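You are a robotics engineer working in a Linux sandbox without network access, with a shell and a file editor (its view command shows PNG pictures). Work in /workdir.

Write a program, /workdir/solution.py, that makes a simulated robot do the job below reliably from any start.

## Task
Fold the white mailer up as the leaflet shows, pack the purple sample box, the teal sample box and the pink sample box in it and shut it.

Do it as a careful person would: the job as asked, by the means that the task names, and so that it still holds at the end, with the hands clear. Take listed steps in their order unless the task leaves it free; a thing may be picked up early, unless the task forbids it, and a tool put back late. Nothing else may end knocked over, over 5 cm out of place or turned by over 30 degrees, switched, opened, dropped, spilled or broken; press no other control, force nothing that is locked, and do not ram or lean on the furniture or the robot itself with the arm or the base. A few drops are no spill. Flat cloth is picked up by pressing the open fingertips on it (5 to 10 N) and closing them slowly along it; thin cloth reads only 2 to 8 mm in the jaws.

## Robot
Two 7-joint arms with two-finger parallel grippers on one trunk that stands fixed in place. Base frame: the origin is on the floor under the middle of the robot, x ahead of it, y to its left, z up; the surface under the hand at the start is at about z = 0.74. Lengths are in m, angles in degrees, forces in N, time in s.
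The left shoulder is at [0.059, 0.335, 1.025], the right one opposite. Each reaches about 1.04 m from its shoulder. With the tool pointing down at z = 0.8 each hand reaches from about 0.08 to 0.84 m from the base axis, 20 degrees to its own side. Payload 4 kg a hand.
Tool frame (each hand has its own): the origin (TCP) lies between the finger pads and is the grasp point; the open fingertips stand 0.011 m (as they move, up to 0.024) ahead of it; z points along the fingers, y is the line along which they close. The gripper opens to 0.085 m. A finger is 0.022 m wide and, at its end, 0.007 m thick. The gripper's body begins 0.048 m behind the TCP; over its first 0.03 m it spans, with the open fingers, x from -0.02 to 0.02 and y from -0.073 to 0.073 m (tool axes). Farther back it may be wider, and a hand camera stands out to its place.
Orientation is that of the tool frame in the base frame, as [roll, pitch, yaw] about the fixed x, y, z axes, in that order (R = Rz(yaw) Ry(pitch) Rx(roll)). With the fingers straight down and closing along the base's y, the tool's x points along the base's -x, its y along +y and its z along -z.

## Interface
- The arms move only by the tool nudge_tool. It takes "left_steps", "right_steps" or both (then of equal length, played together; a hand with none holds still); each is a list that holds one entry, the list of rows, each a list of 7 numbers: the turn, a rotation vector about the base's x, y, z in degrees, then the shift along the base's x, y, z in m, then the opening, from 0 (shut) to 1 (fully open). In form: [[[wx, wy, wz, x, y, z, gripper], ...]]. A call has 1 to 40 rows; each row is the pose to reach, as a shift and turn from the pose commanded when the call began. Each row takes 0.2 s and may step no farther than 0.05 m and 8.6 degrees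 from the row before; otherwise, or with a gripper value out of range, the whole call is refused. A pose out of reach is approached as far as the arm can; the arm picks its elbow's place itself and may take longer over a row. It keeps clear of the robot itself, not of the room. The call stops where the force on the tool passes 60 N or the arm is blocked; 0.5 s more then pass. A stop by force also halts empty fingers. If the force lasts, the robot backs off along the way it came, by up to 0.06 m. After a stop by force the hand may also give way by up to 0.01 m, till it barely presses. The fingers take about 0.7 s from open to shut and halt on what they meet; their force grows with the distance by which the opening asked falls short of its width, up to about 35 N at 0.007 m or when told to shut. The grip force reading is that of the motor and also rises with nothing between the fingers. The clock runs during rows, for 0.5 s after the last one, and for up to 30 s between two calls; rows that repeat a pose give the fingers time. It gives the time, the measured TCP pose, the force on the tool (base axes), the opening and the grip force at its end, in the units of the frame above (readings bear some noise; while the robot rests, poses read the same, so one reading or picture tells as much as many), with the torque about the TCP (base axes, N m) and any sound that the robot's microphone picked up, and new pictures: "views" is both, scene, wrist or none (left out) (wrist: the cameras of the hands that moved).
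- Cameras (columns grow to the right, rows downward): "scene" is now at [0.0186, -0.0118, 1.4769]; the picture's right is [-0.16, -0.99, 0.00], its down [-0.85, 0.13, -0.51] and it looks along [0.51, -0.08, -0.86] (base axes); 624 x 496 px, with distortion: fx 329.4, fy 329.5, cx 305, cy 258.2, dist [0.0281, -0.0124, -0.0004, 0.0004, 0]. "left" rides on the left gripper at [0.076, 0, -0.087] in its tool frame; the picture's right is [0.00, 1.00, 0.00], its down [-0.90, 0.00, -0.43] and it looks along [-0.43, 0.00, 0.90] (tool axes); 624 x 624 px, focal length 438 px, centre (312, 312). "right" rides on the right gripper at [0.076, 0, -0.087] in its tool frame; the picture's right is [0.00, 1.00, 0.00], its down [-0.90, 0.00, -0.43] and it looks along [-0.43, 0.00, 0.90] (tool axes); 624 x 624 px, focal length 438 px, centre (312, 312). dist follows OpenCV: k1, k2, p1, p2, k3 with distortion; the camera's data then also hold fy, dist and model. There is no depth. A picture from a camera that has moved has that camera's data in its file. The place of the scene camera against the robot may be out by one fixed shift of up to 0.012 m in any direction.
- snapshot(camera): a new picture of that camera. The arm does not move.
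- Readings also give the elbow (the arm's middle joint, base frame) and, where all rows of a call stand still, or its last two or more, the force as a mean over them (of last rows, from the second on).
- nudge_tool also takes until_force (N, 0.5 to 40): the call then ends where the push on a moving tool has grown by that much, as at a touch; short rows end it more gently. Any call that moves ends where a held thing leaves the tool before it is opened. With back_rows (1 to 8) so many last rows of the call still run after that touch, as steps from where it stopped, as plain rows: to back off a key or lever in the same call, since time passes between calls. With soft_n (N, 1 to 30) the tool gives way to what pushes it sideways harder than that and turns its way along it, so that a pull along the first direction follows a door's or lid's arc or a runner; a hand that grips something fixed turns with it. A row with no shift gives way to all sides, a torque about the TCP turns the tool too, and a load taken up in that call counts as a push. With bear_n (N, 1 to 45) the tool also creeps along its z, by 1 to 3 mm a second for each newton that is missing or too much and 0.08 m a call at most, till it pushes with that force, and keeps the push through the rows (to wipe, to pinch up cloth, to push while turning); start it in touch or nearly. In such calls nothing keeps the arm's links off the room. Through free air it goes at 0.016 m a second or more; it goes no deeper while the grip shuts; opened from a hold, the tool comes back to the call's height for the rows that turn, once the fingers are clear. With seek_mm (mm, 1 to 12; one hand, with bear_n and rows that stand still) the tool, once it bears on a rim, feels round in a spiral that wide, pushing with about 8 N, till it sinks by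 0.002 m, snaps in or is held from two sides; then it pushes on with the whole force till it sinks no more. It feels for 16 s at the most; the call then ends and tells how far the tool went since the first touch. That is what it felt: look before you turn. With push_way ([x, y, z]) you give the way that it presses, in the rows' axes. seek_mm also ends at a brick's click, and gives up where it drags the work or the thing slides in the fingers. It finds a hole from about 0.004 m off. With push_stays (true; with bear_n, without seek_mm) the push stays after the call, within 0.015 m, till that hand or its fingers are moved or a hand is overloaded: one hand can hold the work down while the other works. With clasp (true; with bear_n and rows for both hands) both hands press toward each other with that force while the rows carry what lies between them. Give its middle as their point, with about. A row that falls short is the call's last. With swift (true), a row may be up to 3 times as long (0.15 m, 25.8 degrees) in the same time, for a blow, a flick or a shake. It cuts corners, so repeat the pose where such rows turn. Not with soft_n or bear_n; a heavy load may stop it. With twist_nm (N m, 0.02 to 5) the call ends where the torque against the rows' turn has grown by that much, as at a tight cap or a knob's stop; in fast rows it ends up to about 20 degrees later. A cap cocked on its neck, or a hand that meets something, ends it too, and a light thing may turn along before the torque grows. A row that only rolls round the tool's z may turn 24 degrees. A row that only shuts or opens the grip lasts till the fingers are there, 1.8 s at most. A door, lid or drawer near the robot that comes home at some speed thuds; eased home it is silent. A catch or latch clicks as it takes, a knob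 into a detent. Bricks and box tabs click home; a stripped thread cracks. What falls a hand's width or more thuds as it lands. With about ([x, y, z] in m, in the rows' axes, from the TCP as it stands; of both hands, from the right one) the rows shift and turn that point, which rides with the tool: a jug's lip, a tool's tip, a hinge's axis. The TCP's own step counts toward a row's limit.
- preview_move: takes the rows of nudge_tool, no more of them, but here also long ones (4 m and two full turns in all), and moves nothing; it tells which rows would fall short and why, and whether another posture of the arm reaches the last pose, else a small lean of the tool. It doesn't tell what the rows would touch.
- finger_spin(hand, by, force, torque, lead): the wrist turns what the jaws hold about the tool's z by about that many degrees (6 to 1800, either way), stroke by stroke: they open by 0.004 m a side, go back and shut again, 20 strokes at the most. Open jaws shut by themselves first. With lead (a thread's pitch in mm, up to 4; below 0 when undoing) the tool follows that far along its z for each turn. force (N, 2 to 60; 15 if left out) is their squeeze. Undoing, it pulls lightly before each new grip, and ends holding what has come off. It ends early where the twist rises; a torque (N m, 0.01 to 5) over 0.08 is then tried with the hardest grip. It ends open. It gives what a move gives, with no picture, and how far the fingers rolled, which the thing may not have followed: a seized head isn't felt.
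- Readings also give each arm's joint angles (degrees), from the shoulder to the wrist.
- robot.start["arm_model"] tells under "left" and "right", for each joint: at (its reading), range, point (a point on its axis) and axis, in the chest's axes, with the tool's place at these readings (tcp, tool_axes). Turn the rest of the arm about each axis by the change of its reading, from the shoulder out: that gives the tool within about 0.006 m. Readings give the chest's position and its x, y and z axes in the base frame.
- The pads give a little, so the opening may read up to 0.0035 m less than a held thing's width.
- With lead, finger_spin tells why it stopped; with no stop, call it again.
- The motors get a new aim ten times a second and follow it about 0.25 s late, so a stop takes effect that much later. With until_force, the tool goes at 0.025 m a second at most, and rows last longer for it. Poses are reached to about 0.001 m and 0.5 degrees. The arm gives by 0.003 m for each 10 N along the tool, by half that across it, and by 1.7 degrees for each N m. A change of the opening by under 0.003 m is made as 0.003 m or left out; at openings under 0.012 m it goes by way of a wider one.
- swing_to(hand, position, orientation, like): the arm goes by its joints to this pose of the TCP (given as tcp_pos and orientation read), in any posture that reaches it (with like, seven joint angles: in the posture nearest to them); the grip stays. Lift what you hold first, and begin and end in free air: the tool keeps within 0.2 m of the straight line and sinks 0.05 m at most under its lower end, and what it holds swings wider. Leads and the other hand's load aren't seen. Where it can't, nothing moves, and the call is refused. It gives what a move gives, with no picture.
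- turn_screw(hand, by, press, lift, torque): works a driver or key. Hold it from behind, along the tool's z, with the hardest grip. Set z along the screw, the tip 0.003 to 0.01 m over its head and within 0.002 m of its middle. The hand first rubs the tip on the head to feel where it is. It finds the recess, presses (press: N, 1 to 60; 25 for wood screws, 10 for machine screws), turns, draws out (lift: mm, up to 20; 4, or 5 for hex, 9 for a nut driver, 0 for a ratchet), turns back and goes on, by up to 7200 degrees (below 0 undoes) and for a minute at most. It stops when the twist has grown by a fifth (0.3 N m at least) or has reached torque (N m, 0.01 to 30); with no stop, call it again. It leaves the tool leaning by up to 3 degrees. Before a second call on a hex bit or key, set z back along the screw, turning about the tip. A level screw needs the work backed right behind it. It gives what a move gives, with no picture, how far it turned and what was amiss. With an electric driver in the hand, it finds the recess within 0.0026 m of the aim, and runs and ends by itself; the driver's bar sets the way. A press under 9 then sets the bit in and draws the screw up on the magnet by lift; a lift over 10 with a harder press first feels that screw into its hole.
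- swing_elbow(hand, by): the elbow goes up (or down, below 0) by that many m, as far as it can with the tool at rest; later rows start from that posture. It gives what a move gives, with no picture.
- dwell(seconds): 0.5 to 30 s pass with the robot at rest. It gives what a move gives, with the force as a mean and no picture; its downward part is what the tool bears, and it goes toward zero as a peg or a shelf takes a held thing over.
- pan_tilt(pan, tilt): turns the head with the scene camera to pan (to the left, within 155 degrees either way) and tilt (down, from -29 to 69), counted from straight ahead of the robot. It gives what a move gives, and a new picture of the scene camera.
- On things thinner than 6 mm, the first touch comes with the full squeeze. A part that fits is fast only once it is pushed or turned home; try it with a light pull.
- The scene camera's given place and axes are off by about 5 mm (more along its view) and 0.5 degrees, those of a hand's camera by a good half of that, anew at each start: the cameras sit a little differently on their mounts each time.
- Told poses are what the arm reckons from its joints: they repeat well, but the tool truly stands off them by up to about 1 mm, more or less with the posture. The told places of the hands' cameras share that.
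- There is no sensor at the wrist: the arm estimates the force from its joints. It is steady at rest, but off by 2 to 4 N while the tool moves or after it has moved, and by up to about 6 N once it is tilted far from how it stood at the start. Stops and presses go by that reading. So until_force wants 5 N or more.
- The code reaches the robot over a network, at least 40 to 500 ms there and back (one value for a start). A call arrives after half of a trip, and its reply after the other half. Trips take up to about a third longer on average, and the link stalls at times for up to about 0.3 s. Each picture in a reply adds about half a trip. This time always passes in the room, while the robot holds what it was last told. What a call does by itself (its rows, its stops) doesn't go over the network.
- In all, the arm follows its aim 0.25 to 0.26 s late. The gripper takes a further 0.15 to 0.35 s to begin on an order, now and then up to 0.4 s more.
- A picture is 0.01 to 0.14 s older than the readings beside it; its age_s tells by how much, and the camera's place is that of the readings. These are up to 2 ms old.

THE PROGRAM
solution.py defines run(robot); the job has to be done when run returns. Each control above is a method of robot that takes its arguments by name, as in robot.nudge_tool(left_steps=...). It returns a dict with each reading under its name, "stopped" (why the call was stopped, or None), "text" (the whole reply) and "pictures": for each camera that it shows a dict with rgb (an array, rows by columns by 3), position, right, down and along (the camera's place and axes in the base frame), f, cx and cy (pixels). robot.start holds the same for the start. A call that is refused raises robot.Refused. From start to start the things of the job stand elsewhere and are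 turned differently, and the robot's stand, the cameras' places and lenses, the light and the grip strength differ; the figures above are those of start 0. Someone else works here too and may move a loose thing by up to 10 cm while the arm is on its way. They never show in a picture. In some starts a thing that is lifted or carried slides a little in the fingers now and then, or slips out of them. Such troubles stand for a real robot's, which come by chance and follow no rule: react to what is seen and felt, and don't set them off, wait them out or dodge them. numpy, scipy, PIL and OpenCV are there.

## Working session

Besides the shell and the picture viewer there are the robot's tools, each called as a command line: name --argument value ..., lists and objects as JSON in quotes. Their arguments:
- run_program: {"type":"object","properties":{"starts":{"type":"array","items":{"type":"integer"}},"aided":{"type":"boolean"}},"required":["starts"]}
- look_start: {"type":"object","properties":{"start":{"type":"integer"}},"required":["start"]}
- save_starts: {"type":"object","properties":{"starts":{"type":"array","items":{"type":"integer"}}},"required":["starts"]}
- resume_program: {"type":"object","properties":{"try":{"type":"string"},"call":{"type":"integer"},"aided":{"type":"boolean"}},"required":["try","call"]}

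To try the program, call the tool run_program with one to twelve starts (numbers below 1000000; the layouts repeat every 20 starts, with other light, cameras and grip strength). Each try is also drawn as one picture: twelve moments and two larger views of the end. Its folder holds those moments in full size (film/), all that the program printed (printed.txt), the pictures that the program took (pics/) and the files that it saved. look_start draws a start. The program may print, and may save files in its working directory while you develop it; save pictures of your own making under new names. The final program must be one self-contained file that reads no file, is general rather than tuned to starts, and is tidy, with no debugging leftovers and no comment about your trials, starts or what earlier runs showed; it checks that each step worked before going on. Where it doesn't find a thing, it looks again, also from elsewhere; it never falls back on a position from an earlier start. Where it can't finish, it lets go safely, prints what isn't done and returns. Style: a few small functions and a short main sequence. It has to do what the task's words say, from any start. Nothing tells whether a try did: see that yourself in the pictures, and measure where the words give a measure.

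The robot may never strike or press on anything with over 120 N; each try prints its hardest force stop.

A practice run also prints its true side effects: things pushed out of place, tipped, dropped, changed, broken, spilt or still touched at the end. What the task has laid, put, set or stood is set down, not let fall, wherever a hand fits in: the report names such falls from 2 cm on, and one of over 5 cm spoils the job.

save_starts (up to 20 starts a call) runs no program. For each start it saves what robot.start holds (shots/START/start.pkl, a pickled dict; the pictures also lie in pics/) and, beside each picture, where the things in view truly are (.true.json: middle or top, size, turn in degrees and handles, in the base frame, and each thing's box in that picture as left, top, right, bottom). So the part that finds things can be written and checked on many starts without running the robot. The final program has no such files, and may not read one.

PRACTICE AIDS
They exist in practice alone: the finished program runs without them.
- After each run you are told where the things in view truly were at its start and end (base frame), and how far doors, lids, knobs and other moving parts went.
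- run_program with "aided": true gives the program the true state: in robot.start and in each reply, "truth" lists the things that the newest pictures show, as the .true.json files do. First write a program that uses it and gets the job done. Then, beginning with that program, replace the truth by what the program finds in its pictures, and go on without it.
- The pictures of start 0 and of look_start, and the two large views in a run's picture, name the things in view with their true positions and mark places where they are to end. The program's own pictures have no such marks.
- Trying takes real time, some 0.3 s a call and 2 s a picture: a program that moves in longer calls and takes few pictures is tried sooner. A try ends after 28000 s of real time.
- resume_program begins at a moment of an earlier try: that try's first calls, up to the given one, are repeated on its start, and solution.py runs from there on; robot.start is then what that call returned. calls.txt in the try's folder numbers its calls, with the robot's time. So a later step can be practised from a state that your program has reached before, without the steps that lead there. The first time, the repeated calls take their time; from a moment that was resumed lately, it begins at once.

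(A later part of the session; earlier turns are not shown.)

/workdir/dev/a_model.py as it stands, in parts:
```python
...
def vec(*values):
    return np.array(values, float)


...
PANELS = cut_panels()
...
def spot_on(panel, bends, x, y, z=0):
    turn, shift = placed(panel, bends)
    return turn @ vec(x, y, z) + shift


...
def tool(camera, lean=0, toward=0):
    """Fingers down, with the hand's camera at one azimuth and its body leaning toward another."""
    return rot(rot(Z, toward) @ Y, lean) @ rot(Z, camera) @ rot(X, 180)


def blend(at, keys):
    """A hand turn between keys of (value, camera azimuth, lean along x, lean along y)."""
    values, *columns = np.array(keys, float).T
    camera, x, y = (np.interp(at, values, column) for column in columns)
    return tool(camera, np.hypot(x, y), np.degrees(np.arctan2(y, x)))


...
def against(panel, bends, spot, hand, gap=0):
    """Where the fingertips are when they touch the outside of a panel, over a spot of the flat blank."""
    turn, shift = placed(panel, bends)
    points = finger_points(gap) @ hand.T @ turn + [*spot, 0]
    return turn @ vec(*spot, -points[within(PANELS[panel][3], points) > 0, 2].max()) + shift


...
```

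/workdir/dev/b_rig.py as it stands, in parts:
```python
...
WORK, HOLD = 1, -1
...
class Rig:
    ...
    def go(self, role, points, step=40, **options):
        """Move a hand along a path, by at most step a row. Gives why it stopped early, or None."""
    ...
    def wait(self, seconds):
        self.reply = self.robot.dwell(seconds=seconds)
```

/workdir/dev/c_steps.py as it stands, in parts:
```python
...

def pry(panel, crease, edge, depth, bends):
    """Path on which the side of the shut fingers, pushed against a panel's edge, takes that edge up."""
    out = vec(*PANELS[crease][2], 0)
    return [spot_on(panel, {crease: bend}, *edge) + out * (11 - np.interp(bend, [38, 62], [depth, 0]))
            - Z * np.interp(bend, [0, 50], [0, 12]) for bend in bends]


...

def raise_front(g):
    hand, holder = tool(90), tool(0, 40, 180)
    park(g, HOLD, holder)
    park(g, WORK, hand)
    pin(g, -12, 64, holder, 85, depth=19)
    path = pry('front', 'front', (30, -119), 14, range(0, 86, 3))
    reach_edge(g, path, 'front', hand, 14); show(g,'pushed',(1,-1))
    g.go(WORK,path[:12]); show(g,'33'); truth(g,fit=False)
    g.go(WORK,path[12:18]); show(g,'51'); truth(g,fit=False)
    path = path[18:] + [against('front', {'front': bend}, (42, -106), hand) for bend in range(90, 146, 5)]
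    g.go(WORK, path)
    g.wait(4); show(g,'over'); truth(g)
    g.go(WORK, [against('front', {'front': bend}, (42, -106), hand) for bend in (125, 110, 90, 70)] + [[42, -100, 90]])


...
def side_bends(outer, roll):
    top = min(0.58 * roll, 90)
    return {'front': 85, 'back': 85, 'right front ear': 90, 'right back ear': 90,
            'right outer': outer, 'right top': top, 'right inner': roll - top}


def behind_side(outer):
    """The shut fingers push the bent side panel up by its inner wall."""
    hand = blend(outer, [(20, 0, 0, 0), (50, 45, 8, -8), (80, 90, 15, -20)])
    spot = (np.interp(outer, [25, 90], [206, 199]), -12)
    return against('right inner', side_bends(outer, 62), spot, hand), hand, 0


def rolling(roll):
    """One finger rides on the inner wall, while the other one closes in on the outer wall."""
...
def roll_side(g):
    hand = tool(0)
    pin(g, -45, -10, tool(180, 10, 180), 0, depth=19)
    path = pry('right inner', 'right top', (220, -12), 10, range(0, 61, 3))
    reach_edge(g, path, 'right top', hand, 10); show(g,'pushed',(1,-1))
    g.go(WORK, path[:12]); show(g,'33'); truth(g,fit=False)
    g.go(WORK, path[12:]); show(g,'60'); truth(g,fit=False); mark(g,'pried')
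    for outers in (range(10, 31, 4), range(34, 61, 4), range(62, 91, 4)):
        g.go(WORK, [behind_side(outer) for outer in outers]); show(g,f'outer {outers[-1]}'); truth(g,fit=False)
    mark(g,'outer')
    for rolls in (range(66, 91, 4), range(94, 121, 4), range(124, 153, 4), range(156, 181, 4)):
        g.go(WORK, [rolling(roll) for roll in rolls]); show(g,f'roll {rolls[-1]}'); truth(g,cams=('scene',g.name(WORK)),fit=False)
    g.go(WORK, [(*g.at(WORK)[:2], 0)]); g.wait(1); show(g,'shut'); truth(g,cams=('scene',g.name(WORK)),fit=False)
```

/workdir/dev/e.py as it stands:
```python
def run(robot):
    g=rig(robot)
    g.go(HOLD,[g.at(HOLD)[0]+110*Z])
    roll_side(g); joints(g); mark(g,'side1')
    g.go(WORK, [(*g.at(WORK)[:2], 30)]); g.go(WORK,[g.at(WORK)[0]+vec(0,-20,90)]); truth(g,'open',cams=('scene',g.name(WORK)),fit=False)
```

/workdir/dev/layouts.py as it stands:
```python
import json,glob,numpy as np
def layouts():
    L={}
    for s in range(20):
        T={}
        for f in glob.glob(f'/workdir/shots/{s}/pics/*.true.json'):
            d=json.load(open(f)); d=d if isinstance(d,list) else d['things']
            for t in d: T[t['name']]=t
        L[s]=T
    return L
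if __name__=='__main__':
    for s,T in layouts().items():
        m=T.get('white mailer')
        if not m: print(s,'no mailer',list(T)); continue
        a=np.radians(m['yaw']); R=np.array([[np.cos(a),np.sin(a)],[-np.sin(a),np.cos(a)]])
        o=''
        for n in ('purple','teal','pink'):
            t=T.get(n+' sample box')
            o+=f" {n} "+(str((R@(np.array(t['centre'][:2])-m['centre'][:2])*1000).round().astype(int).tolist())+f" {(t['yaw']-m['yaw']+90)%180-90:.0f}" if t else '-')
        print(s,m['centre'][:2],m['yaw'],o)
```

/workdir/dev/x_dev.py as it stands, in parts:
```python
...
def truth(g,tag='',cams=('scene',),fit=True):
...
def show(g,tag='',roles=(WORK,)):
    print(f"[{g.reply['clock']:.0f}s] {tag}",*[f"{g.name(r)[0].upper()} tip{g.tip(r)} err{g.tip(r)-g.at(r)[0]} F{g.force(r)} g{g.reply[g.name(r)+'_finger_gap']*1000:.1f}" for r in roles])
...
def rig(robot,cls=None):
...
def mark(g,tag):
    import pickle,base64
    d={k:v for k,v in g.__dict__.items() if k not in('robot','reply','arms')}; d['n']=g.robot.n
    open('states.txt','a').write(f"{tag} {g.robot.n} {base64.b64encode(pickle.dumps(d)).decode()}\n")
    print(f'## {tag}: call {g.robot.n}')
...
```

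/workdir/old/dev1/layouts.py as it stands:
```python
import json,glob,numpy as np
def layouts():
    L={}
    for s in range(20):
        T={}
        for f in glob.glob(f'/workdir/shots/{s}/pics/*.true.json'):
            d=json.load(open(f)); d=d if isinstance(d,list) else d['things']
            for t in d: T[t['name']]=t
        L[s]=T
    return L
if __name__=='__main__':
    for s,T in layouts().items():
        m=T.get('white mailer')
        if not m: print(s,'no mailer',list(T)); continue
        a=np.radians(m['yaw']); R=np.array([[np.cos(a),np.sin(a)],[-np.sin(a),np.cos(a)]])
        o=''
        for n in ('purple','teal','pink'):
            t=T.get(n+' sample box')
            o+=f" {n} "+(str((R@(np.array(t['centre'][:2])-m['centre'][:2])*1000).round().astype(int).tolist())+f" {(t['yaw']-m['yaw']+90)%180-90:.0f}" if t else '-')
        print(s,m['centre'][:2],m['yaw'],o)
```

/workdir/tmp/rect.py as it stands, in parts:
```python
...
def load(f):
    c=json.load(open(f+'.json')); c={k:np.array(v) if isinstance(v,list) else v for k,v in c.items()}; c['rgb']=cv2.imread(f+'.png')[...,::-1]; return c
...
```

resume_program --try "022_start19" --call 101 --aided true

```text
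start 19: the program ran to its end; ended at 250 s after 38 calls; force stops 0; side effects: mailer is still touched; picture: runs/023_start19/film.png
truly, at the start (base frame, m): white mailer middle [0.503, 0.064, 0.741], turned -90.0 degrees; purple sample box middle [0.577, 0.346, 0.748], turned -86.0 degrees; white mailer inside top [0.507, 0.064, 0.743], turned -90.0 degrees; teal sample box middle [0.703, 0.358, 0.748], turned 169.0 degrees; pink sample box middle [0.738, -0.131, 0.748], turned 98.0 degrees; white mailer right front ear middle [0.415, -0.045, 0.741], turned to -0.0 degrees (shut 90.0, open 0.0); white mailer right outer wall middle [0.502, -0.056, 0.741], turned to -0.0 degrees (shut 90.0, open 0.0); white mailer right wall top middle [0.501, -0.091, 0.741], turned to 0.0 degrees (shut 90.0, open 0.0); white mailer right inner wall middle [0.501, -0.125, 0.741], turned to 0.0 degrees (shut 90.0, open 0.0); white mailer front wall middle [0.415, 0.065, 0.741], turned to 0.0 degrees (shut 90.0, open 0.0); white mailer right back ear middle [0.588, -0.046, 0.741], turned to 0.0 degrees (shut 90.0, open 0.0); roller bush middle [0.65, 0.57, 0.745], turned -90.0 degrees; white mailer back wall middle [0.591, 0.064, 0.741], turned to -0.0 degrees (shut 90.0, open 0.0); pinch roller middle [0.73, 0.53, 0.751], turned -90.0 degrees; roller bush middle [0.65, 0.63, 0.745], turned -90.0 degrees; white mailer left inner wall middle [0.504, 0.253, 0.741], turned to 0.0 degrees (shut 90.0, open 0.0)
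truly, at the end (base frame, m): white mailer middle [0.513, 0.065, 0.741], turned -91.0 degrees; purple sample box middle [0.577, 0.346, 0.748], turned -86.0 degrees; white mailer inside top [0.517, 0.065, 0.743], turned -91.0 degrees; teal sample box middle [0.703, 0.358, 0.748], turned 169.0 degrees; pink sample box middle [0.738, -0.131, 0.748], turned 98.0 degrees; white mailer front wall middle [0.446, 0.067, 0.771], turned to 70.3 degrees (shut 90.0, open 0.0); white mailer right outer wall middle [0.51, -0.055, 0.742], turned to 0.1 degrees (shut 90.0, open 0.0); white mailer right front ear middle [0.444, -0.043, 0.77], turned to -0.7 degrees (shut 90.0, open 0.0); white mailer back wall middle [0.577, 0.064, 0.772], turned to 75.2 degrees (shut 90.0, open 0.0); white mailer left front ear middle [0.472, 0.152, 0.778], turned to 88.4 degrees (shut 90.0, open 0.0); white mailer right back ear middle [0.575, -0.046, 0.77], turned to -1.3 degrees (shut 90.0, open 0.0); white mailer right wall top middle [0.51, -0.089, 0.742], turned to -0.2 degrees (shut 90.0, open 0.0); white mailer left back ear middle [0.555, 0.152, 0.777], turned to 85.0 degrees (shut 90.0, open 0.0); white mailer left lid wing middle [0.6, 0.164, 0.856], turned to 0.1 degrees (shut 90.0, open 0.0); white mailer lid middle [0.598, 0.064, 0.856], turned to 1.2 degrees (shut 90.0, open 0.0); white mailer left outer wall middle [0.515, 0.185, 0.742], turned to 0.1 degrees (shut 90.0, open 0.0)
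truly, parts that move: white mailer right front ear turns from 90 (shut) to 0 (open) degrees: -0 at the start, -0.7 to -0 on the way, -0.7 at the end; white mailer right outer wall turns from 90 (shut) to 0 (open) degrees: -0 at the start, -0 to 0.2 on the way, 0.1 at the end; white mailer right wall top turns from 90 (shut) to 0 (open) degrees: 0 at the start, -0.2 to 0 on the way, -0.2 at the end; white mailer right inner wall turns from 90 (shut) to 0 (open) degrees: 0 at the start, 0 to 0.2 on the way, 0.2 at the end; white mailer front wall turns from 90 (shut) to 0 (open) degrees: 0 at the start, 0 to 70.3 on the way, 70.3 at the end; white mailer right back ear turns from 90 (shut) to 0 (open) degrees: 0 at the start, -1.3 to 0 on the way, -1.3 at the end; white mailer back wall turns from 90 (shut) to 0 (open) degrees: -0 at the start, -0 to 92.4 on the way, 75.2 at the end; white mailer left inner wall turns from 90 (shut) to 0 (open) degrees: 0 at the start, -0.1 to 53.4 on the way, 28.2 at the end
  T start [511.2  64.3 -91.1] z742 t0 back=75 front=70 LBE=85
   ! 103 nudge_tool stopped in row 3 (right hand): the held thing left the tool; the commanded pose is now the measured one
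  T pinned [511.2  64.6 -91.1] z741 t0 back=75 front=70 LFE=88
[217s] pushed L tip[230.5 -11.6  -0.6] err[ 9.5  0.4 -0.6] F[16.3  0.6  2.9] g0.0 R tip[-44.6  -9.5   3.8] err[ 0.6  0.5 17.8] F[-5.6 -9.1 31.8] g0.0
[220s] 33 L tip[222.2 -11.6  31.2] err[11.4  0.4  1.5] F[18.6 -0.1  7.5] g0.0
  T  [511.8  64.6 -91.1] z741 t0 back=75 front=70 LFE=88 LI=18 LT=13
[223s] 60 L tip[202.8 -11.5  51.6] err[5.7 0.5 3.4] F[10.3 -2.3 10.3] g0.0
  T  [511.8  64.6 -91.1] z741 t0 back=75 front=70 LBE=85 LFE=88 LI=53 LT=5
## pried: call 113
[225s] outer 30 L tip[158.5 -12.4  86. ] err[-0.3 -0.4 -1.1] F[ 2.6 -0.7 -0.1] g0.0
  T  [511.8  64.6 -91.1] z741 t0 back=75 front=70 LBE=85 LFE=88 LI=28
[227s] outer 58 L tip[108.4 -12.  104.5] err[-0.3 -0.  -1.3] F[ 1.3 -1.1 -0.9] g0.0
  T  [512.2  64.6 -91.1] z741 t0 back=75 front=70 LBE=85 LFE=88
[230s] outer 90 L tip[ 51.4 -12.   93.7] err[ 0.2 -0.  -1.5] F[ 1.7 -0.1  0.5] g0.0
  T  [512.2  65.  -91.1] z741 t0 back=75 front=70 LBE=85 LFE=88
## outer: call 119
[233s] roll 90 L tip[ 73.6 -11.   66. ] err[-0.4 -0.5 -1.4] F[ 1.5 -0.8 -0.4] g66.9
  T  [512.2  65.  -91.1] z741 t0 back=75 front=70 LBE=85 LFE=88 LI=28
[236s] roll 118 L tip[ 70.5 -11.7  48. ] err[-0.1 -0.7 -1.1] F[ 2.2 -0.9 -0.7] g52.8
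  T  [512.4  65.  -91.1] z741 t0 back=75 front=70 LBE=85 LFE=88 LI=28
[239s] roll 152 L tip[ 74.5 -12.5  28.5] err[-0.4 -0.5 -1. ] F[1.8 0.1 0. ] g30.4
  T  [512.8  65.  -91.1] z741 t0 back=75 front=70 LBE=85 LFE=88 LI=28
[242s] roll 180 L tip[ 84.7 -12.5  18. ] err[-0.2 -0.5 -1.8] F[ 2.2 -0.  -0.6] g9.9
  T  [512.8  65.  -91.1] z741 t0 back=75 front=70 LBE=85 LFE=88 LI=28
[245s] shut L tip[ 85.5 -12.   18.8] err[ 0.6  0.  -1. ] F[3.6 0.6 1.5] g3.2
  T  [512.8  65.2 -91.1] z741 t0 back=75 front=70 LBE=85 LFE=90 LI=28
   q [ 37  37  12 121  18   5 -45] [  23   50  -19   88   11   37 -134] [0.27, 0.18, 1.36] [0.36, -0.21, 1.29]
## side1: call 135
  T open [512.8  65.4 -91.1] z741 t0 back=75 front=70 LBE=85 LFE=88
```

```bash
cd /workdir; cat runs/017_start19/printed.txt | head -20
```

```text
  T start [502.7  64.3 -90.3] z741 t0 
[35s] pushed R tip[  31.2 -126.3    0. ] err[  1.2 -10.3   0. ] F[  1.3 -15.8   5.3] g0.0 L tip[-10.9  68.    9.3] err[ 1.1  4.  18.2] F[-4.1 -1.1 30.4] g86.1
[38s] 33 R tip[  32.  -118.2   23.5] err[  2.  -11.4  -2.8] F[  1.4 -13.4   0.4] g0.0
  T  [510.2  63.8 -90. ] z741 t0 front=22
[41s] 51 R tip[  31.9 -110.8   36.7] err[ 1.9 -9.2 -0.4] F[  2.3 -14.4   3.3] g0.0
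  T  [510.4  63.8 -90. ] z741 t0 front=35
[51s] over R tip[ 42.2 -24.   38.6] err[ 0.2 -3.5  2.3] F[ 0.2 -7.4  6.1] g0.0
  T  [510.6  63.8 -90. ] z741 t0 front=135
  T front [510.6  63.8 -90. ] z741 t0 front=78
   q [-12  61 -29  92 -30  32 113] [ 31  39 -22  92  18  53 -60] [0.42, 0.41, 1.23] [0.29, -0.2, 1.35]
## call 16 front pose [510.6, 63.8, -90.0] {'right': np.float64(0.0), 'left': np.float64(85.0)}
[82s] pushed L tip[119.7 215.7   3.8] err[3.7 6.7 3.8] F[2.4 9.9 0.5] g0.0 R tip[35.9  8.2  7.1] err[ 0.9  0.2 13.5] F[-2.8 -4.8 22.7] g51.5
[86s] 24 L tip[119.3 201.9  60.6] err[3.3 5.6 3.8] F[3.2 7.  1.2] g0.0
  T  [505.2  70.6 -88.9] z741 t0 back=13 front=77 LW=10 lid=14
[89s] 46 L tip[116.4 167.8 100.6] err[0.4 0.6 0.8] F[ 0.5 -0.3 -0.1] g0.0
  T  [505.2  70.6 -88.9] z741 t0 front=77 lid=7
[95s] 70 L tip[116.6 121.7 133.6] err[0.6 0.3 0.3] F[ 1.6  0.6 -0.3] g0.0
  T  [505.4  70.8 -88.9] z741 t0 front=77 lid=7
  T released [505.4  70.8 -88.9] z741 t0 front=77 lid=7
   ! 36 nudge_tool stopped in row 3 (right hand): the held thing left the tool; the commanded pose is now the measured one
```

```bash
cd /workdir; python3 - <<'EOF'
s=open('dev/c_steps.py').read()
i=s.index('def pry('); j=s.index('def raise_front')
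s=s[:i]+'''def pry(g, panel, edge, hand):
    """Take a flat panel up to 60 degrees with the side of the shut fingers.

    A hard push on its edge lifts it by friction and cracks the crease. It springs back half of the way, and the
    fingers then get under it.
    """
    out = vec(*PANELS[panel][2], 0)
    def beside(bend, off):
        return spot_on(panel, {panel: bend}, *edge) + out * (11 + off)
    g.go(WORK, [(beside(0, 7) + 80 * Z, hand, 0), beside(0, 7) + 8 * Z])
    g.go(WORK, [beside(0, 7), beside(0, -9)], step=5); show(g,'pushed',(1,-1))
    g.go(WORK, [beside(bend, -9) for bend in range(3, 64, 3)]); show(g,'63'); truth(g,fit=False)
    g.wait(1)
    g.go(WORK, [beside(63, 42), beside(0, 10) + 3 * Z]); truth(g,'cracked')
    g.go(WORK, [beside(bend, 0) - 17 * Z for bend in range(20, 61, 4)], step=8); show(g,'60'); truth(g,fit=False)


'''+s[j:]
i=s.index("    path = pry('front'"); j=s.index("    g.wait(4); show(g,'over'); truth(g)\n    g.go(WORK, [against('front'")
s=s[:i]+'''    pry(g, 'front', (30, -119), hand)
    g.go(WORK, [against('front', {'front': bend}, (np.interp(bend, [65, 90], [30, 42]), -104), hand) for bend in range(65, 146, 5)])
'''+s[j:]
i=s.index("    path = pry('right inner'"); j=s.index("    for outers in")
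s=s[:i]+"    pry(g, 'right inner', (220, -12), hand); mark(g,'pried')\n"+s[j:]
s=s.replace("top = min(0.58 * roll, 90)","top = np.interp(roll, [0, 62, 180], [0, 12, 90])")
s=s.replace("[(20, 0, 0, 0), (50, 45, 8, -8), (80, 90, 15, -20)]","[(0, 0, 0, 0), (15, 0, 12, 0), (50, 45, 12, -8), (80, 90, 15, -20)]")
s=s.replace("for outers in (range(10, 31, 4), range(34, 61, 4), range(62, 91, 4)):","for outers in (range(2, 15, 3), range(18, 31, 4), range(34, 61, 4), range(62, 91, 4)):")
s=s.replace("spot = (np.interp(outer, [25, 90], [206, 199]), -12)","spot = (np.interp(outer, [25, 90], [203, 199]), -12)")
open('dev/c_steps.py','w').write(s)
EOF
dev/mk dev/e.py; dev/py <<'EOF'
from chk import *
print(spot_on('right inner',{'right inner':60},220,-12)+11*X-17*Z)
for o in (2,5,8,14,30,60,90): print(o,behind_side(o)[0],spot_on('right inner',side_bends(o,62),220,-12))
print(rolling(66))
print(spot_on('front',{'front':60},30,-119)-11*Y-17*Z, against('front', {'front': 65},(30,-104),tool(90)))
EOF
```

```text
[201.4 -12.   37.3]
2 [196.1 -12.   36.6] [186.4 -12.   60.3]
5 [192.1 -12.   43.1] [183.2 -12.   65.3]
8 [188.4 -12.   49. ] [179.7 -12.   70.2]
14 [179.3 -12.   60. ] [172.  -12.   79.4]
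30 [160.2 -12.   82.6] [147.3 -12.   99.5]
60 [108.2 -12.  104.4] [ 90.4 -12.  115.9]
90 [ 53.9 -12.   96.4] [ 32.9 -12.  101.7]
(array([ 79.6, -10.8,  87.8]), array([[ 0. ,  1. , -0.3],
       [ 0.9,  0. ,  0.3],
       [ 0.3, -0.3, -0.9]]), np.float64(54.62070443480092))
[  30.  -100.    37.9] [ 30.  -94.6  36.1]
```

resume_program --try "022_start19" --call 101 --aided true

```text
start 19: the program ran to its end; ended at 258 s after 44 calls; force stops 0; side effects: mailer is still touched; picture: runs/024_start19/film.png
truly, at the start (base frame, m): white mailer middle [0.503, 0.064, 0.741], turned -90.0 degrees; purple sample box middle [0.577, 0.346, 0.748], turned -86.0 degrees; white mailer inside top [0.507, 0.064, 0.743], turned -90.0 degrees; teal sample box middle [0.703, 0.358, 0.748], turned 169.0 degrees; pink sample box middle [0.738, -0.131, 0.748], turned 98.0 degrees; white mailer right front ear middle [0.415, -0.045, 0.741], turned to -0.0 degrees (shut 90.0, open 0.0); white mailer right outer wall middle [0.502, -0.056, 0.741], turned to -0.0 degrees (shut 90.0, open 0.0); white mailer right wall top middle [0.501, -0.091, 0.741], turned to 0.0 degrees (shut 90.0, open 0.0); white mailer right inner wall middle [0.501, -0.125, 0.741], turned to 0.0 degrees (shut 90.0, open 0.0); white mailer front wall middle [0.415, 0.065, 0.741], turned to 0.0 degrees (shut 90.0, open 0.0); white mailer right back ear middle [0.588, -0.046, 0.741], turned to 0.0 degrees (shut 90.0, open 0.0); roller bush middle [0.65, 0.57, 0.745], turned -90.0 degrees; white mailer back wall middle [0.591, 0.064, 0.741], turned to -0.0 degrees (shut 90.0, open 0.0); pinch roller middle [0.73, 0.53, 0.751], turned -90.0 degrees; roller bush middle [0.65,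 0.63, 0.745], turned -90.0 degrees; white mailer left inner wall middle [0.504, 0.253, 0.741], turned to 0.0 degrees (shut 90.0, open 0.0)
truly, at the end (base frame, m): white mailer middle [0.509, 0.076, 0.741], turned -89.0 degrees; purple sample box middle [0.577, 0.346, 0.748], turned -86.0 degrees; white mailer inside top [0.513, 0.076, 0.743], turned -89.0 degrees; teal sample box middle [0.703, 0.358, 0.748], turned 169.0 degrees; pink sample box middle [0.738, -0.131, 0.748], turned 98.0 degrees; white mailer right outer wall middle [0.512, -0.044, 0.742], turned to 0.6 degrees (shut 90.0, open 0.0); white mailer left inner wall middle [0.507, 0.185, 0.819], turned to 67.7 degrees (shut 90.0, open 0.0); white mailer front wall middle [0.444, 0.074, 0.771], turned to 73.5 degrees (shut 90.0, open 0.0); white mailer right front ear middle [0.446, -0.036, 0.77], turned to -0.7 degrees (shut 90.0, open 0.0); white mailer back wall middle [0.574, 0.077, 0.772], turned to 74.9 degrees (shut 90.0, open 0.0); white mailer right back ear middle [0.577, -0.033, 0.77], turned to -1.2 degrees (shut 90.0, open 0.0); white mailer left front ear middle [0.466, 0.16, 0.778], turned to 88.4 degrees (shut 90.0, open 0.0); white mailer left wall top middle [0.506, 0.205, 0.793], turned to 15.4 degrees (shut 90.0, open 0.0); white mailer right wall top middle [0.513, -0.079, 0.742], turned to 1.1 degrees (shut 90.0, open 0.0); white mailer left outer wall middle [0.507, 0.184, 0.766], turned to 50.6 degrees (shut 90.0, open 0.0); white mailer left back ear middle [0.547, 0.164, 0.777], turned to 85.1 degrees (shut 90.0, open 0.0)
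truly, parts that move: white mailer right front ear turns from 90 (shut) to 0 (open) degrees: -0 at the start, -0.7 to -0 on the way, -0.7 at the end; white mailer right outer wall turns from 90 (shut) to 0 (open) degrees: -0 at the start, -0 to 0.9 on the way, 0.6 at the end; white mailer right wall top turns from 90 (shut) to 0 (open) degrees: 0 at the start, -0.2 to 1.1 on the way, 1.1 at the end; white mailer right inner wall turns from 90 (shut) to 0 (open) degrees: 0 at the start, 0 to 0.2 on the way, 0.2 at the end; white mailer front wall turns from 90 (shut) to 0 (open) degrees: 0 at the start, 0 to 73.5 on the way, 73.5 at the end; white mailer right back ear turns from 90 (shut) to 0 (open) degrees: 0 at the start, -1.3 to 0 on the way, -1.2 at the end; white mailer back wall turns from 90 (shut) to 0 (open) degrees: -0 at the start, -0 to 75.6 on the way, 74.9 at the end; white mailer left inner wall turns from 90 (shut) to 0 (open) degrees: 0 at the start, -0.1 to 120.6 on the way, 67.7 at the end
commanded pose is now the measured one
  T pinned [511.2  64.6 -91.1] z741 t0 back=75 front=70 LBE=85 LFE=88
[217s] pushed L tip[230.4 -11.6  -0.6] err[ 8.4  0.4 -0.6] F[14.7  0.8  2.5] g0.0 R tip[-44.6  -9.5   3.8] err[ 0.6  0.5 17.8] F[-5.6 -9.1 31.8] g0.0
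[222s] 63 L tip[191.3 -11.7  58.1] err[1.7 0.3 2.2] F[ 6.  -2.2  6.8] g0.0
  T  [511.8  64.6 -91.1] z741 t0 back=75 front=70 LBE=85 LFE=88 LI=62 LT=8
  T cracked [511.8  64.6 -91.1] z741 t0 back=75 front=70 LFE=88 LI=31
[229s] 60 L tip[201.  -12.   36.4] err[-0.4  0.  -0.9] F[ 3.5 -0.8 -0.2] g0.0
  T  [512.2  65.  -91.1] z741 t0 back=75 front=70 LBE=85 LFE=88 LI=53 LT=7
## pried: call 116
[231s] outer 14 L tip[179.4 -12.   58.8] err[ 0.1  0.  -1.3] F[ 2.8  0.3 -1.6] g0.0
  T  [512.2  65.  -91.1] z741 t0 back=75 front=70 LBE=85 LFE=88 LI=55 LO=13 LT=9
[233s] outer 30 L tip[160.2 -12.3  81.3] err[-0.  -0.3 -1.3] F[1.4 0.4 0. ] g0.0
  T  [512.2  65.  -91.1] z741 t0 back=75 front=70 LBE=85 LFE=88 LI=56 LO=28 LT=9
[235s] outer 58 L tip[112.1 -12.  103.2] err[ 0.1  0.  -0.8] F[ 2.7 -0.5  0.1] g0.0
  T  [512.2  65.  -91.1] z741 t0 back=75 front=70 LBE=85 LFE=88 LI=60 LO=52 LT=10
[238s] outer 90 L tip[ 53.2 -12.1  95.3] err[-0.7 -0.1 -1.1] F[ 0.9 -1.   1.6] g0.0
  T  [512.4  65.  -91.1] z741 t0 back=75 front=70 LBE=86 LFE=88 LI=68 LO=78 LT=11
## outer: call 124
[241s] roll 90 L tip[ 74.8 -10.3  68.8] err[-0.2  0.3 -0.6] F[ 2.3 -1.1  0.4] g65.3
  T  [512.4  65.  -91.1] z741 t0 back=75 front=70 LBE=87 LFE=88 LI=84 LO=84 LT=11
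[243s] roll 118 L tip[ 68.6 -10.7  53. ] err[-2.5  0.3  1.9] F[-0.2 -1.5  5.4] g52.0
  T  [512.4  65.2 -91.1] z741 t0 back=75 front=70 LBE=88 LFE=93 LI=103 LO=86 LT=8
[246s] roll 152 L tip[61.9 -9.6 46.9] err[-13.2   2.3  15.4] F[-7.2 -6.1 25.7] g50.4
  T  [512.6  65.2 -91.1] z741 t0 back=74 front=72 LBE=105 LFE=106 LI=116 LO=94 LT=-2
[249s] roll 180 L tip[73.5 -9.5 34.5] err[-11.4   2.5  14.7] F[-7.2 -5.9 26. ] g36.0
  T  [512.8  66.2 -91.1] z741 t0 back=74 front=72 LBE=90 LFE=89 LI=119 LO=90 LT=23
[252s] shut L tip[75.7 -9.4 32.4] err[-9.2  2.6 12.6] F[-6.1 -5.6 22.6] g32.3
  T  [512.8  66.6 -91.1] z741 t0 back=75 front=73 LBE=90 LFE=89 LI=116 LO=90 LT=31
   q [ 38  35  12 120  18   6 -46] [  23   50  -19   88   11   37 -134] [0.26, 0.18, 1.37] [0.36, -0.21, 1.29]
## side1: call 140
   ! 142 nudge_tool stopped in row 3 (left hand): the held thing left the tool; the commanded pose is now the measured one
  T open [509.2  75.6 -88.9] z741 t0 back=75 front=74 LBE=85 LFE=88 LI=68 LO=51 LT=15
```

```bash
cd /workdir; dev/res 020 back; cat > dev/e.py <<'EOF'
def run(robot):
    g=rig(robot)
    def behind(bend):
        hand = blend(bend, [(45, 10, 45, 3), (100, 20, 12, 14)])
        return against('tuck', {'back': bend}, (50, 245), hand), hand
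    first = behind(60)
    g.go(WORK, [first[0] + 90 * X, first])
    def cycle(peak,hold,tag):
        g.go(WORK, [behind(bend) for bend in range(66, peak, 6)] + [behind(peak)])
        g.wait(hold); show(g,tag); truth(g,fit=False)
        g.go(WORK, [behind(bend) for bend in range(135, 59, -10)]); truth(g,'rest',fit=False)
    cycle(143,0.5,'again')
    cycle(143,0.5,'again')
    cycle(143,30,'30s')
    g.wait(20); truth(g,'later',fit=False)
    cycle(143,0.5,'again')
EOF
dev/mk dev/e.py; python3 - <<'EOF'
import json
d=json.load(open('/workdir/shots/19/pics/000_scene.true.json'))
d=d if isinstance(d,list) else d.get('things',d)
for t in d:
    if 'ear' in t['name'] or t['name'] in('white mailer front wall','white mailer'): print(t)
EOF
```

```text
back 50
{'name': 'white mailer', 'centre': [0.503, 0.064, 0.741], 'size': [0.176, 0.113, 0.003], 'yaw': -90.0, 'tilt': 0, 'foot_top_z': [0.74, 0.743], 'box': [281, 266, 346, 308]}
{'name': 'white mailer right front ear', 'centre': [0.415, -0.045, 0.741], 'handles': [[0.419, -0.064, 0.741]], 'moves': 'turns', 'axis': [-1.0, 0.01, 0.0], 'pivot': [0.413, -0.02, 0.741], 'now': -0.0, 'shut_open': [90.0, 0.0], 'box': [340, 308, 360, 329]}
{'name': 'white mailer front wall', 'centre': [0.415, 0.065, 0.741], 'moves': 'turns', 'axis': [0.01, 1.0, 0.0], 'pivot': [0.446, 0.065, 0.741], 'now': 0.0, 'shut_open': [90.0, 0.0], 'box': [276, 298, 342, 328]}
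{'name': 'white mailer right back ear', 'centre': [0.588, -0.046, 0.741], 'handles': [[0.584, -0.066, 0.741]], 'moves': 'turns', 'axis': [-1.0, 0.01, 0.0], 'pivot': [0.591, -0.021, 0.741], 'now': 0.0, 'shut_open': [90.0, 0.0], 'box': [345, 259, 363, 276]}
```

resume_program --try "020_start19" --call 50 --aided true

```text
start 19: the program ran to its end; ended at 234 s after 24 calls; force stops 0; side effects: mailer right inner is still touched; picture: runs/025_start19/film.png
truly, at the start (base frame, m): white mailer middle [0.503, 0.064, 0.741], turned -90.0 degrees; purple sample box middle [0.577, 0.346, 0.748], turned -86.0 degrees; white mailer inside top [0.507, 0.064, 0.743], turned -90.0 degrees; teal sample box middle [0.703, 0.358, 0.748], turned 169.0 degrees; pink sample box middle [0.738, -0.131, 0.748], turned 98.0 degrees; white mailer right front ear middle [0.415, -0.045, 0.741], turned to -0.0 degrees (shut 90.0, open 0.0); white mailer right outer wall middle [0.502, -0.056, 0.741], turned to -0.0 degrees (shut 90.0, open 0.0); white mailer right wall top middle [0.501, -0.091, 0.741], turned to 0.0 degrees (shut 90.0, open 0.0); white mailer right inner wall middle [0.501, -0.125, 0.741], turned to 0.0 degrees (shut 90.0, open 0.0); white mailer front wall middle [0.415, 0.065, 0.741], turned to 0.0 degrees (shut 90.0, open 0.0); white mailer right back ear middle [0.588, -0.046, 0.741], turned to 0.0 degrees (shut 90.0, open 0.0); roller bush middle [0.65, 0.57, 0.745], turned -90.0 degrees; white mailer back wall middle [0.591, 0.064, 0.741], turned to -0.0 degrees (shut 90.0, open 0.0); pinch roller middle [0.73, 0.53, 0.751], turned -90.0 degrees; roller bush middle [0.65, 0.63, 0.745], turned -90.0 degrees; white mailer left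 inner wall middle [0.504, 0.253, 0.741], turned to 0.0 degrees (shut 90.0, open 0.0)
truly, at the end (base frame, m): white mailer middle [0.51, 0.064, 0.742], turned -91.0 degrees; purple sample box middle [0.577, 0.346, 0.748], turned -86.0 degrees; white mailer inside top [0.514, 0.064, 0.743], turned -91.0 degrees; teal sample box middle [0.703, 0.358, 0.748], turned 169.0 degrees; pink sample box middle [0.738, -0.131, 0.748], turned 98.0 degrees; white mailer right inner wall middle [0.506, -0.125, 0.741], turned to 0.2 degrees (shut 90.0, open 0.0); white mailer right wall top middle [0.507, -0.091, 0.741], turned to -0.2 degrees (shut 90.0, open 0.0); white mailer right outer wall middle [0.508, -0.056, 0.742], turned to -0.0 degrees (shut 90.0, open 0.0); white mailer right back ear middle [0.571, -0.047, 0.771], turned to -1.3 degrees (shut 90.0, open 0.0); white mailer tuck flap middle [0.603, 0.062, 0.939], turned to 1.3 degrees (shut 90.0, open 0.0); white mailer right front ear middle [0.445, -0.045, 0.771], turned to -0.7 degrees (shut 90.0, open 0.0); white mailer left lid wing middle [0.591, 0.163, 0.858], turned to 0.1 degrees (shut 90.0, open 0.0); white mailer lid middle [0.589, 0.062, 0.857], turned to 1.3 degrees (shut 90.0, open 0.0); white mailer right lid wing middle [0.587, -0.038, 0.858], turned to 0.2 degrees (shut 90.0, open 0.0); white mailer left back ear middle [0.576, 0.173, 0.771], turned to -1.3 degrees (shut 90.0, open 0.0); white mailer back wall middle [0.573, 0.063, 0.773], turned to 78.5 degrees (shut 90.0, open 0.0)
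truly, parts that move: white mailer right front ear turns from 90 (shut) to 0 (open) degrees: -0 at the start, -0.8 to -0 on the way, -0.7 at the end; white mailer right outer wall turns from 90 (shut) to 0 (open) degrees: -0 at the start, -0 to -0 on the way, -0 at the end; white mailer right wall top turns from 90 (shut) to 0 (open) degrees: 0 at the start, -0.2 to 0 on the way, -0.2 at the end; white mailer right inner wall turns from 90 (shut) to 0 (open) degrees: 0 at the start, 0 to 0.2 on the way, 0.2 at the end; white mailer front wall turns from 90 (shut) to 0 (open) degrees: 0 at the start, 0 to 77.5 on the way, 77.4 at the end; white mailer right back ear turns from 90 (shut) to 0 (open) degrees: 0 at the start, -2.1 to 0 on the way, -1.3 at the end; white mailer back wall turns from 90 (shut) to 0 (open) degrees: -0 at the start, -0 to 78.5 on the way, 78.5 at the end; white mailer left inner wall turns from 90 (shut) to 0 (open) degrees: 0 at the start, 0 to 0 on the way, 0 at the end
  T start [510.2  64.1 -91.1] z742 t0 back=75 front=78
[156s] again L tip[ 50.6 -90.2 118.2] err[ 0.6  0.9 -0.7] F[0.7 0.9 0.6] g0.0
  T  [510.1  64.1 -91.1] z742 t0 front=78 lid=10 RBE=-2
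  T rest [510.1  64.1 -91.1] z742 t0 back=77
[164s] again L tip[ 50.  -90.4 118.7] err[ 0.   0.7 -0.2] F[ 0.1 -0.2  0.7] g0.0
  T  [510.1  64.1 -91.1] z742 t0 front=78 lid=10 RBE=-2
  T rest [510.1  64.1 -91.1] z742 t0 back=78
[201s] 30s L tip[ 50.9 -90.5 118.5] err[ 0.9  0.6 -0.4] F[0.5 0.2 0.4] g0.0
  T  [510.1  64.1 -91.1] z742 t0 front=77 lid=9 RBE=-2
  T rest [510.1  64.1 -91.1] z742 t0 back=78
  T later [510.1  64.1 -91.1] z742 t0 back=78
[231s] again L tip[ 50.5 -90.7 118.7] err[ 0.5  0.4 -0.2] F[ 1.1 -0.4  0.3] g0.0
  T  [510.1  64.1 -91.1] z742 t0 front=77 lid=10 RBE=-2
  T rest [510.1  64.1 -91.1] z742 t0 back=78
```

```bash
cd /workdir; cat > dev/e.py <<'EOF'
def run(robot):
    g=rig(robot)
    hand=tool(0)
    P=lambda b:(against('front',{'front':b},(42,-110),hand),hand)
    g.go(WORK,[[180,-100,130],([42,-110,110],hand),P(65)])
    g.go(WORK,[P(b) for b in range(70,121,5)]); show(g,'120'); truth(g,fit=False)
    for b in (130,140,150,160,170):
        g.go(WORK,[P(b-5),P(b)]); show(g,str(b)); truth(g,cams=('scene','left'),fit=False)
    g.go(WORK,[P(b) for b in range(160,64,-10)]); truth(g,'rest',fit=False)
EOF
dev/mk dev/e.py
```

```text
(no output)
```

resume_program --try "020_start19" --call 50 --aided true

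```text
start 19: the program ran to its end; ended at 167 s after 21 calls; force stops 0; side effects: mailer right inner is still touched; mailer front is still touched; picture: runs/026_start19/film.png
truly, at the start (base frame, m): white mailer middle [0.503, 0.064, 0.741], turned -90.0 degrees; purple sample box middle [0.577, 0.346, 0.748], turned -86.0 degrees; white mailer inside top [0.507, 0.064, 0.743], turned -90.0 degrees; teal sample box middle [0.703, 0.358, 0.748], turned 169.0 degrees; pink sample box middle [0.738, -0.131, 0.748], turned 98.0 degrees; white mailer right front ear middle [0.415, -0.045, 0.741], turned to -0.0 degrees (shut 90.0, open 0.0); white mailer right outer wall middle [0.502, -0.056, 0.741], turned to -0.0 degrees (shut 90.0, open 0.0); white mailer right wall top middle [0.501, -0.091, 0.741], turned to 0.0 degrees (shut 90.0, open 0.0); white mailer right inner wall middle [0.501, -0.125, 0.741], turned to 0.0 degrees (shut 90.0, open 0.0); white mailer front wall middle [0.415, 0.065, 0.741], turned to 0.0 degrees (shut 90.0, open 0.0); white mailer right back ear middle [0.588, -0.046, 0.741], turned to 0.0 degrees (shut 90.0, open 0.0); roller bush middle [0.65, 0.57, 0.745], turned -90.0 degrees; white mailer back wall middle [0.591, 0.064, 0.741], turned to -0.0 degrees (shut 90.0, open 0.0); pinch roller middle [0.73, 0.53, 0.751], turned -90.0 degrees; roller bush middle [0.65, 0.63, 0.745], turned -90.0 degrees; white mailer left inner wall middle [0.504, 0.253, 0.741], turned to 0.0 degrees (shut 90.0, open 0.0)
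truly, at the end (base frame, m): white mailer middle [0.513, 0.064, 0.741], turned -92.0 degrees; purple sample box middle [0.577, 0.346, 0.748], turned -86.0 degrees; white mailer inside top [0.517, 0.064, 0.743], turned -92.0 degrees; teal sample box middle [0.703, 0.358, 0.748], turned 169.0 degrees; pink sample box middle [0.738, -0.131, 0.748], turned 98.0 degrees; white mailer right inner wall middle [0.507, -0.125, 0.741], turned to 0.2 degrees (shut 90.0, open 0.0); white mailer right wall top middle [0.508, -0.091, 0.741], turned to -0.2 degrees (shut 90.0, open 0.0); white mailer front wall middle [0.441, 0.066, 0.769], turned to 60.1 degrees (shut 90.0, open 0.0); white mailer right outer wall middle [0.509, -0.056, 0.742], turned to -0.0 degrees (shut 90.0, open 0.0); white mailer left front ear middle [0.441, 0.176, 0.766], turned to -9.3 degrees (shut 90.0, open 0.0); white mailer right back ear middle [0.575, -0.048, 0.77], turned to -1.4 degrees (shut 90.0, open 0.0); white mailer right front ear middle [0.434, -0.043, 0.766], turned to -9.4 degrees (shut 90.0, open 0.0); white mailer left outer wall middle [0.516, 0.184, 0.742], turned to 0.1 degrees (shut 90.0, open 0.0); white mailer right lid wing middle [0.597, -0.039, 0.856], turned to 0.2 degrees (shut 90.0, open 0.0); white mailer left wall top middle [0.517, 0.219, 0.742], turned to 0.0 degrees (shut 90.0, open 0.0); white mailer back wall middle [0.578, 0.062, 0.772], turned to 74.1 degrees (shut 90.0, open 0.0)
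truly, parts that move: white mailer right front ear turns from 90 (shut) to 0 (open) degrees: -0 at the start, -35.9 to -0 on the way, -9.4 at the end; white mailer right outer wall turns from 90 (shut) to 0 (open) degrees: -0 at the start, -0 to -0 on the way, -0 at the end; white mailer right wall top turns from 90 (shut) to 0 (open) degrees: 0 at the start, -0.2 to 0 on the way, -0.2 at the end; white mailer right inner wall turns from 90 (shut) to 0 (open) degrees: 0 at the start, 0 to 0.2 on the way, 0.2 at the end; white mailer front wall turns from 90 (shut) to 0 (open) degrees: 0 at the start, 0 to 152.8 on the way, 60.1 at the end; white mailer right back ear turns from 90 (shut) to 0 (open) degrees: 0 at the start, -1.4 to 0 on the way, -1.4 at the end; white mailer back wall turns from 90 (shut) to 0 (open) degrees: -0 at the start, -0 to 75.1 on the way, 74.1 at the end; white mailer left inner wall turns from 90 (shut) to 0 (open) degrees: 0 at the start, 0 to 0 on the way, 0 at the end
  T start [510.2  64.1 -91.1] z742 t0 back=75 front=78
[156s] 120 L tip[ 42.2 -35.5  51.8] err[0.2 0.8 0.2] F[ 1.  -1.6  1. ] g0.0
  T  [511.6  64.  -91.8] z741 t0 back=75 front=117
[157s] 130 L tip[ 42.2 -26.7  46.9] err[0.2 0.7 0. ] F[ 0.4 -3.5  1.9] g0.0
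  T  [511.6  64.  -91.8] z741 t0 back=75 front=127
[159s] 140 L tip[ 42.1 -19.2  41.2] err[0.1 0.2 0.7] F[ 2.  -4.1  2.5] g0.0
  T  [511.6  64.  -91.8] z741 t0 back=75 front=136 LFE=-2 RFE=-2
[160s] 150 L tip[ 41.4 -12.1  37.8] err[-0.6  0.6  5.2] F[ 1.6 -3.7  9.2] g0.0
  T  [514.4  64.  -92.2] z741 t0 back=74 front=141 LFE=-8 RFE=-8
[162s] 160 L tip[41.6 -8.3 32.9] err[-0.4 -0.7  9.5] F[ 3.8 -9.  20.3] g0.0
  T  [514.4  64.  -92.2] z741 t0 back=74 front=147 LFE=-20 RFE=-20
[164s] 170 L tip[41.5 -4.9 27.5] err[-0.5 -0.6 14. ] F[  4.9 -10.9  27.9] g0.0
  T  [514.4  64.  -92.2] z741 t0 back=74 front=153 LFE=-36 RFE=-36
  T rest [512.6  64.  -91.8] z741 t0 back=74 front=60 LFE=-9 RFE=-9
```

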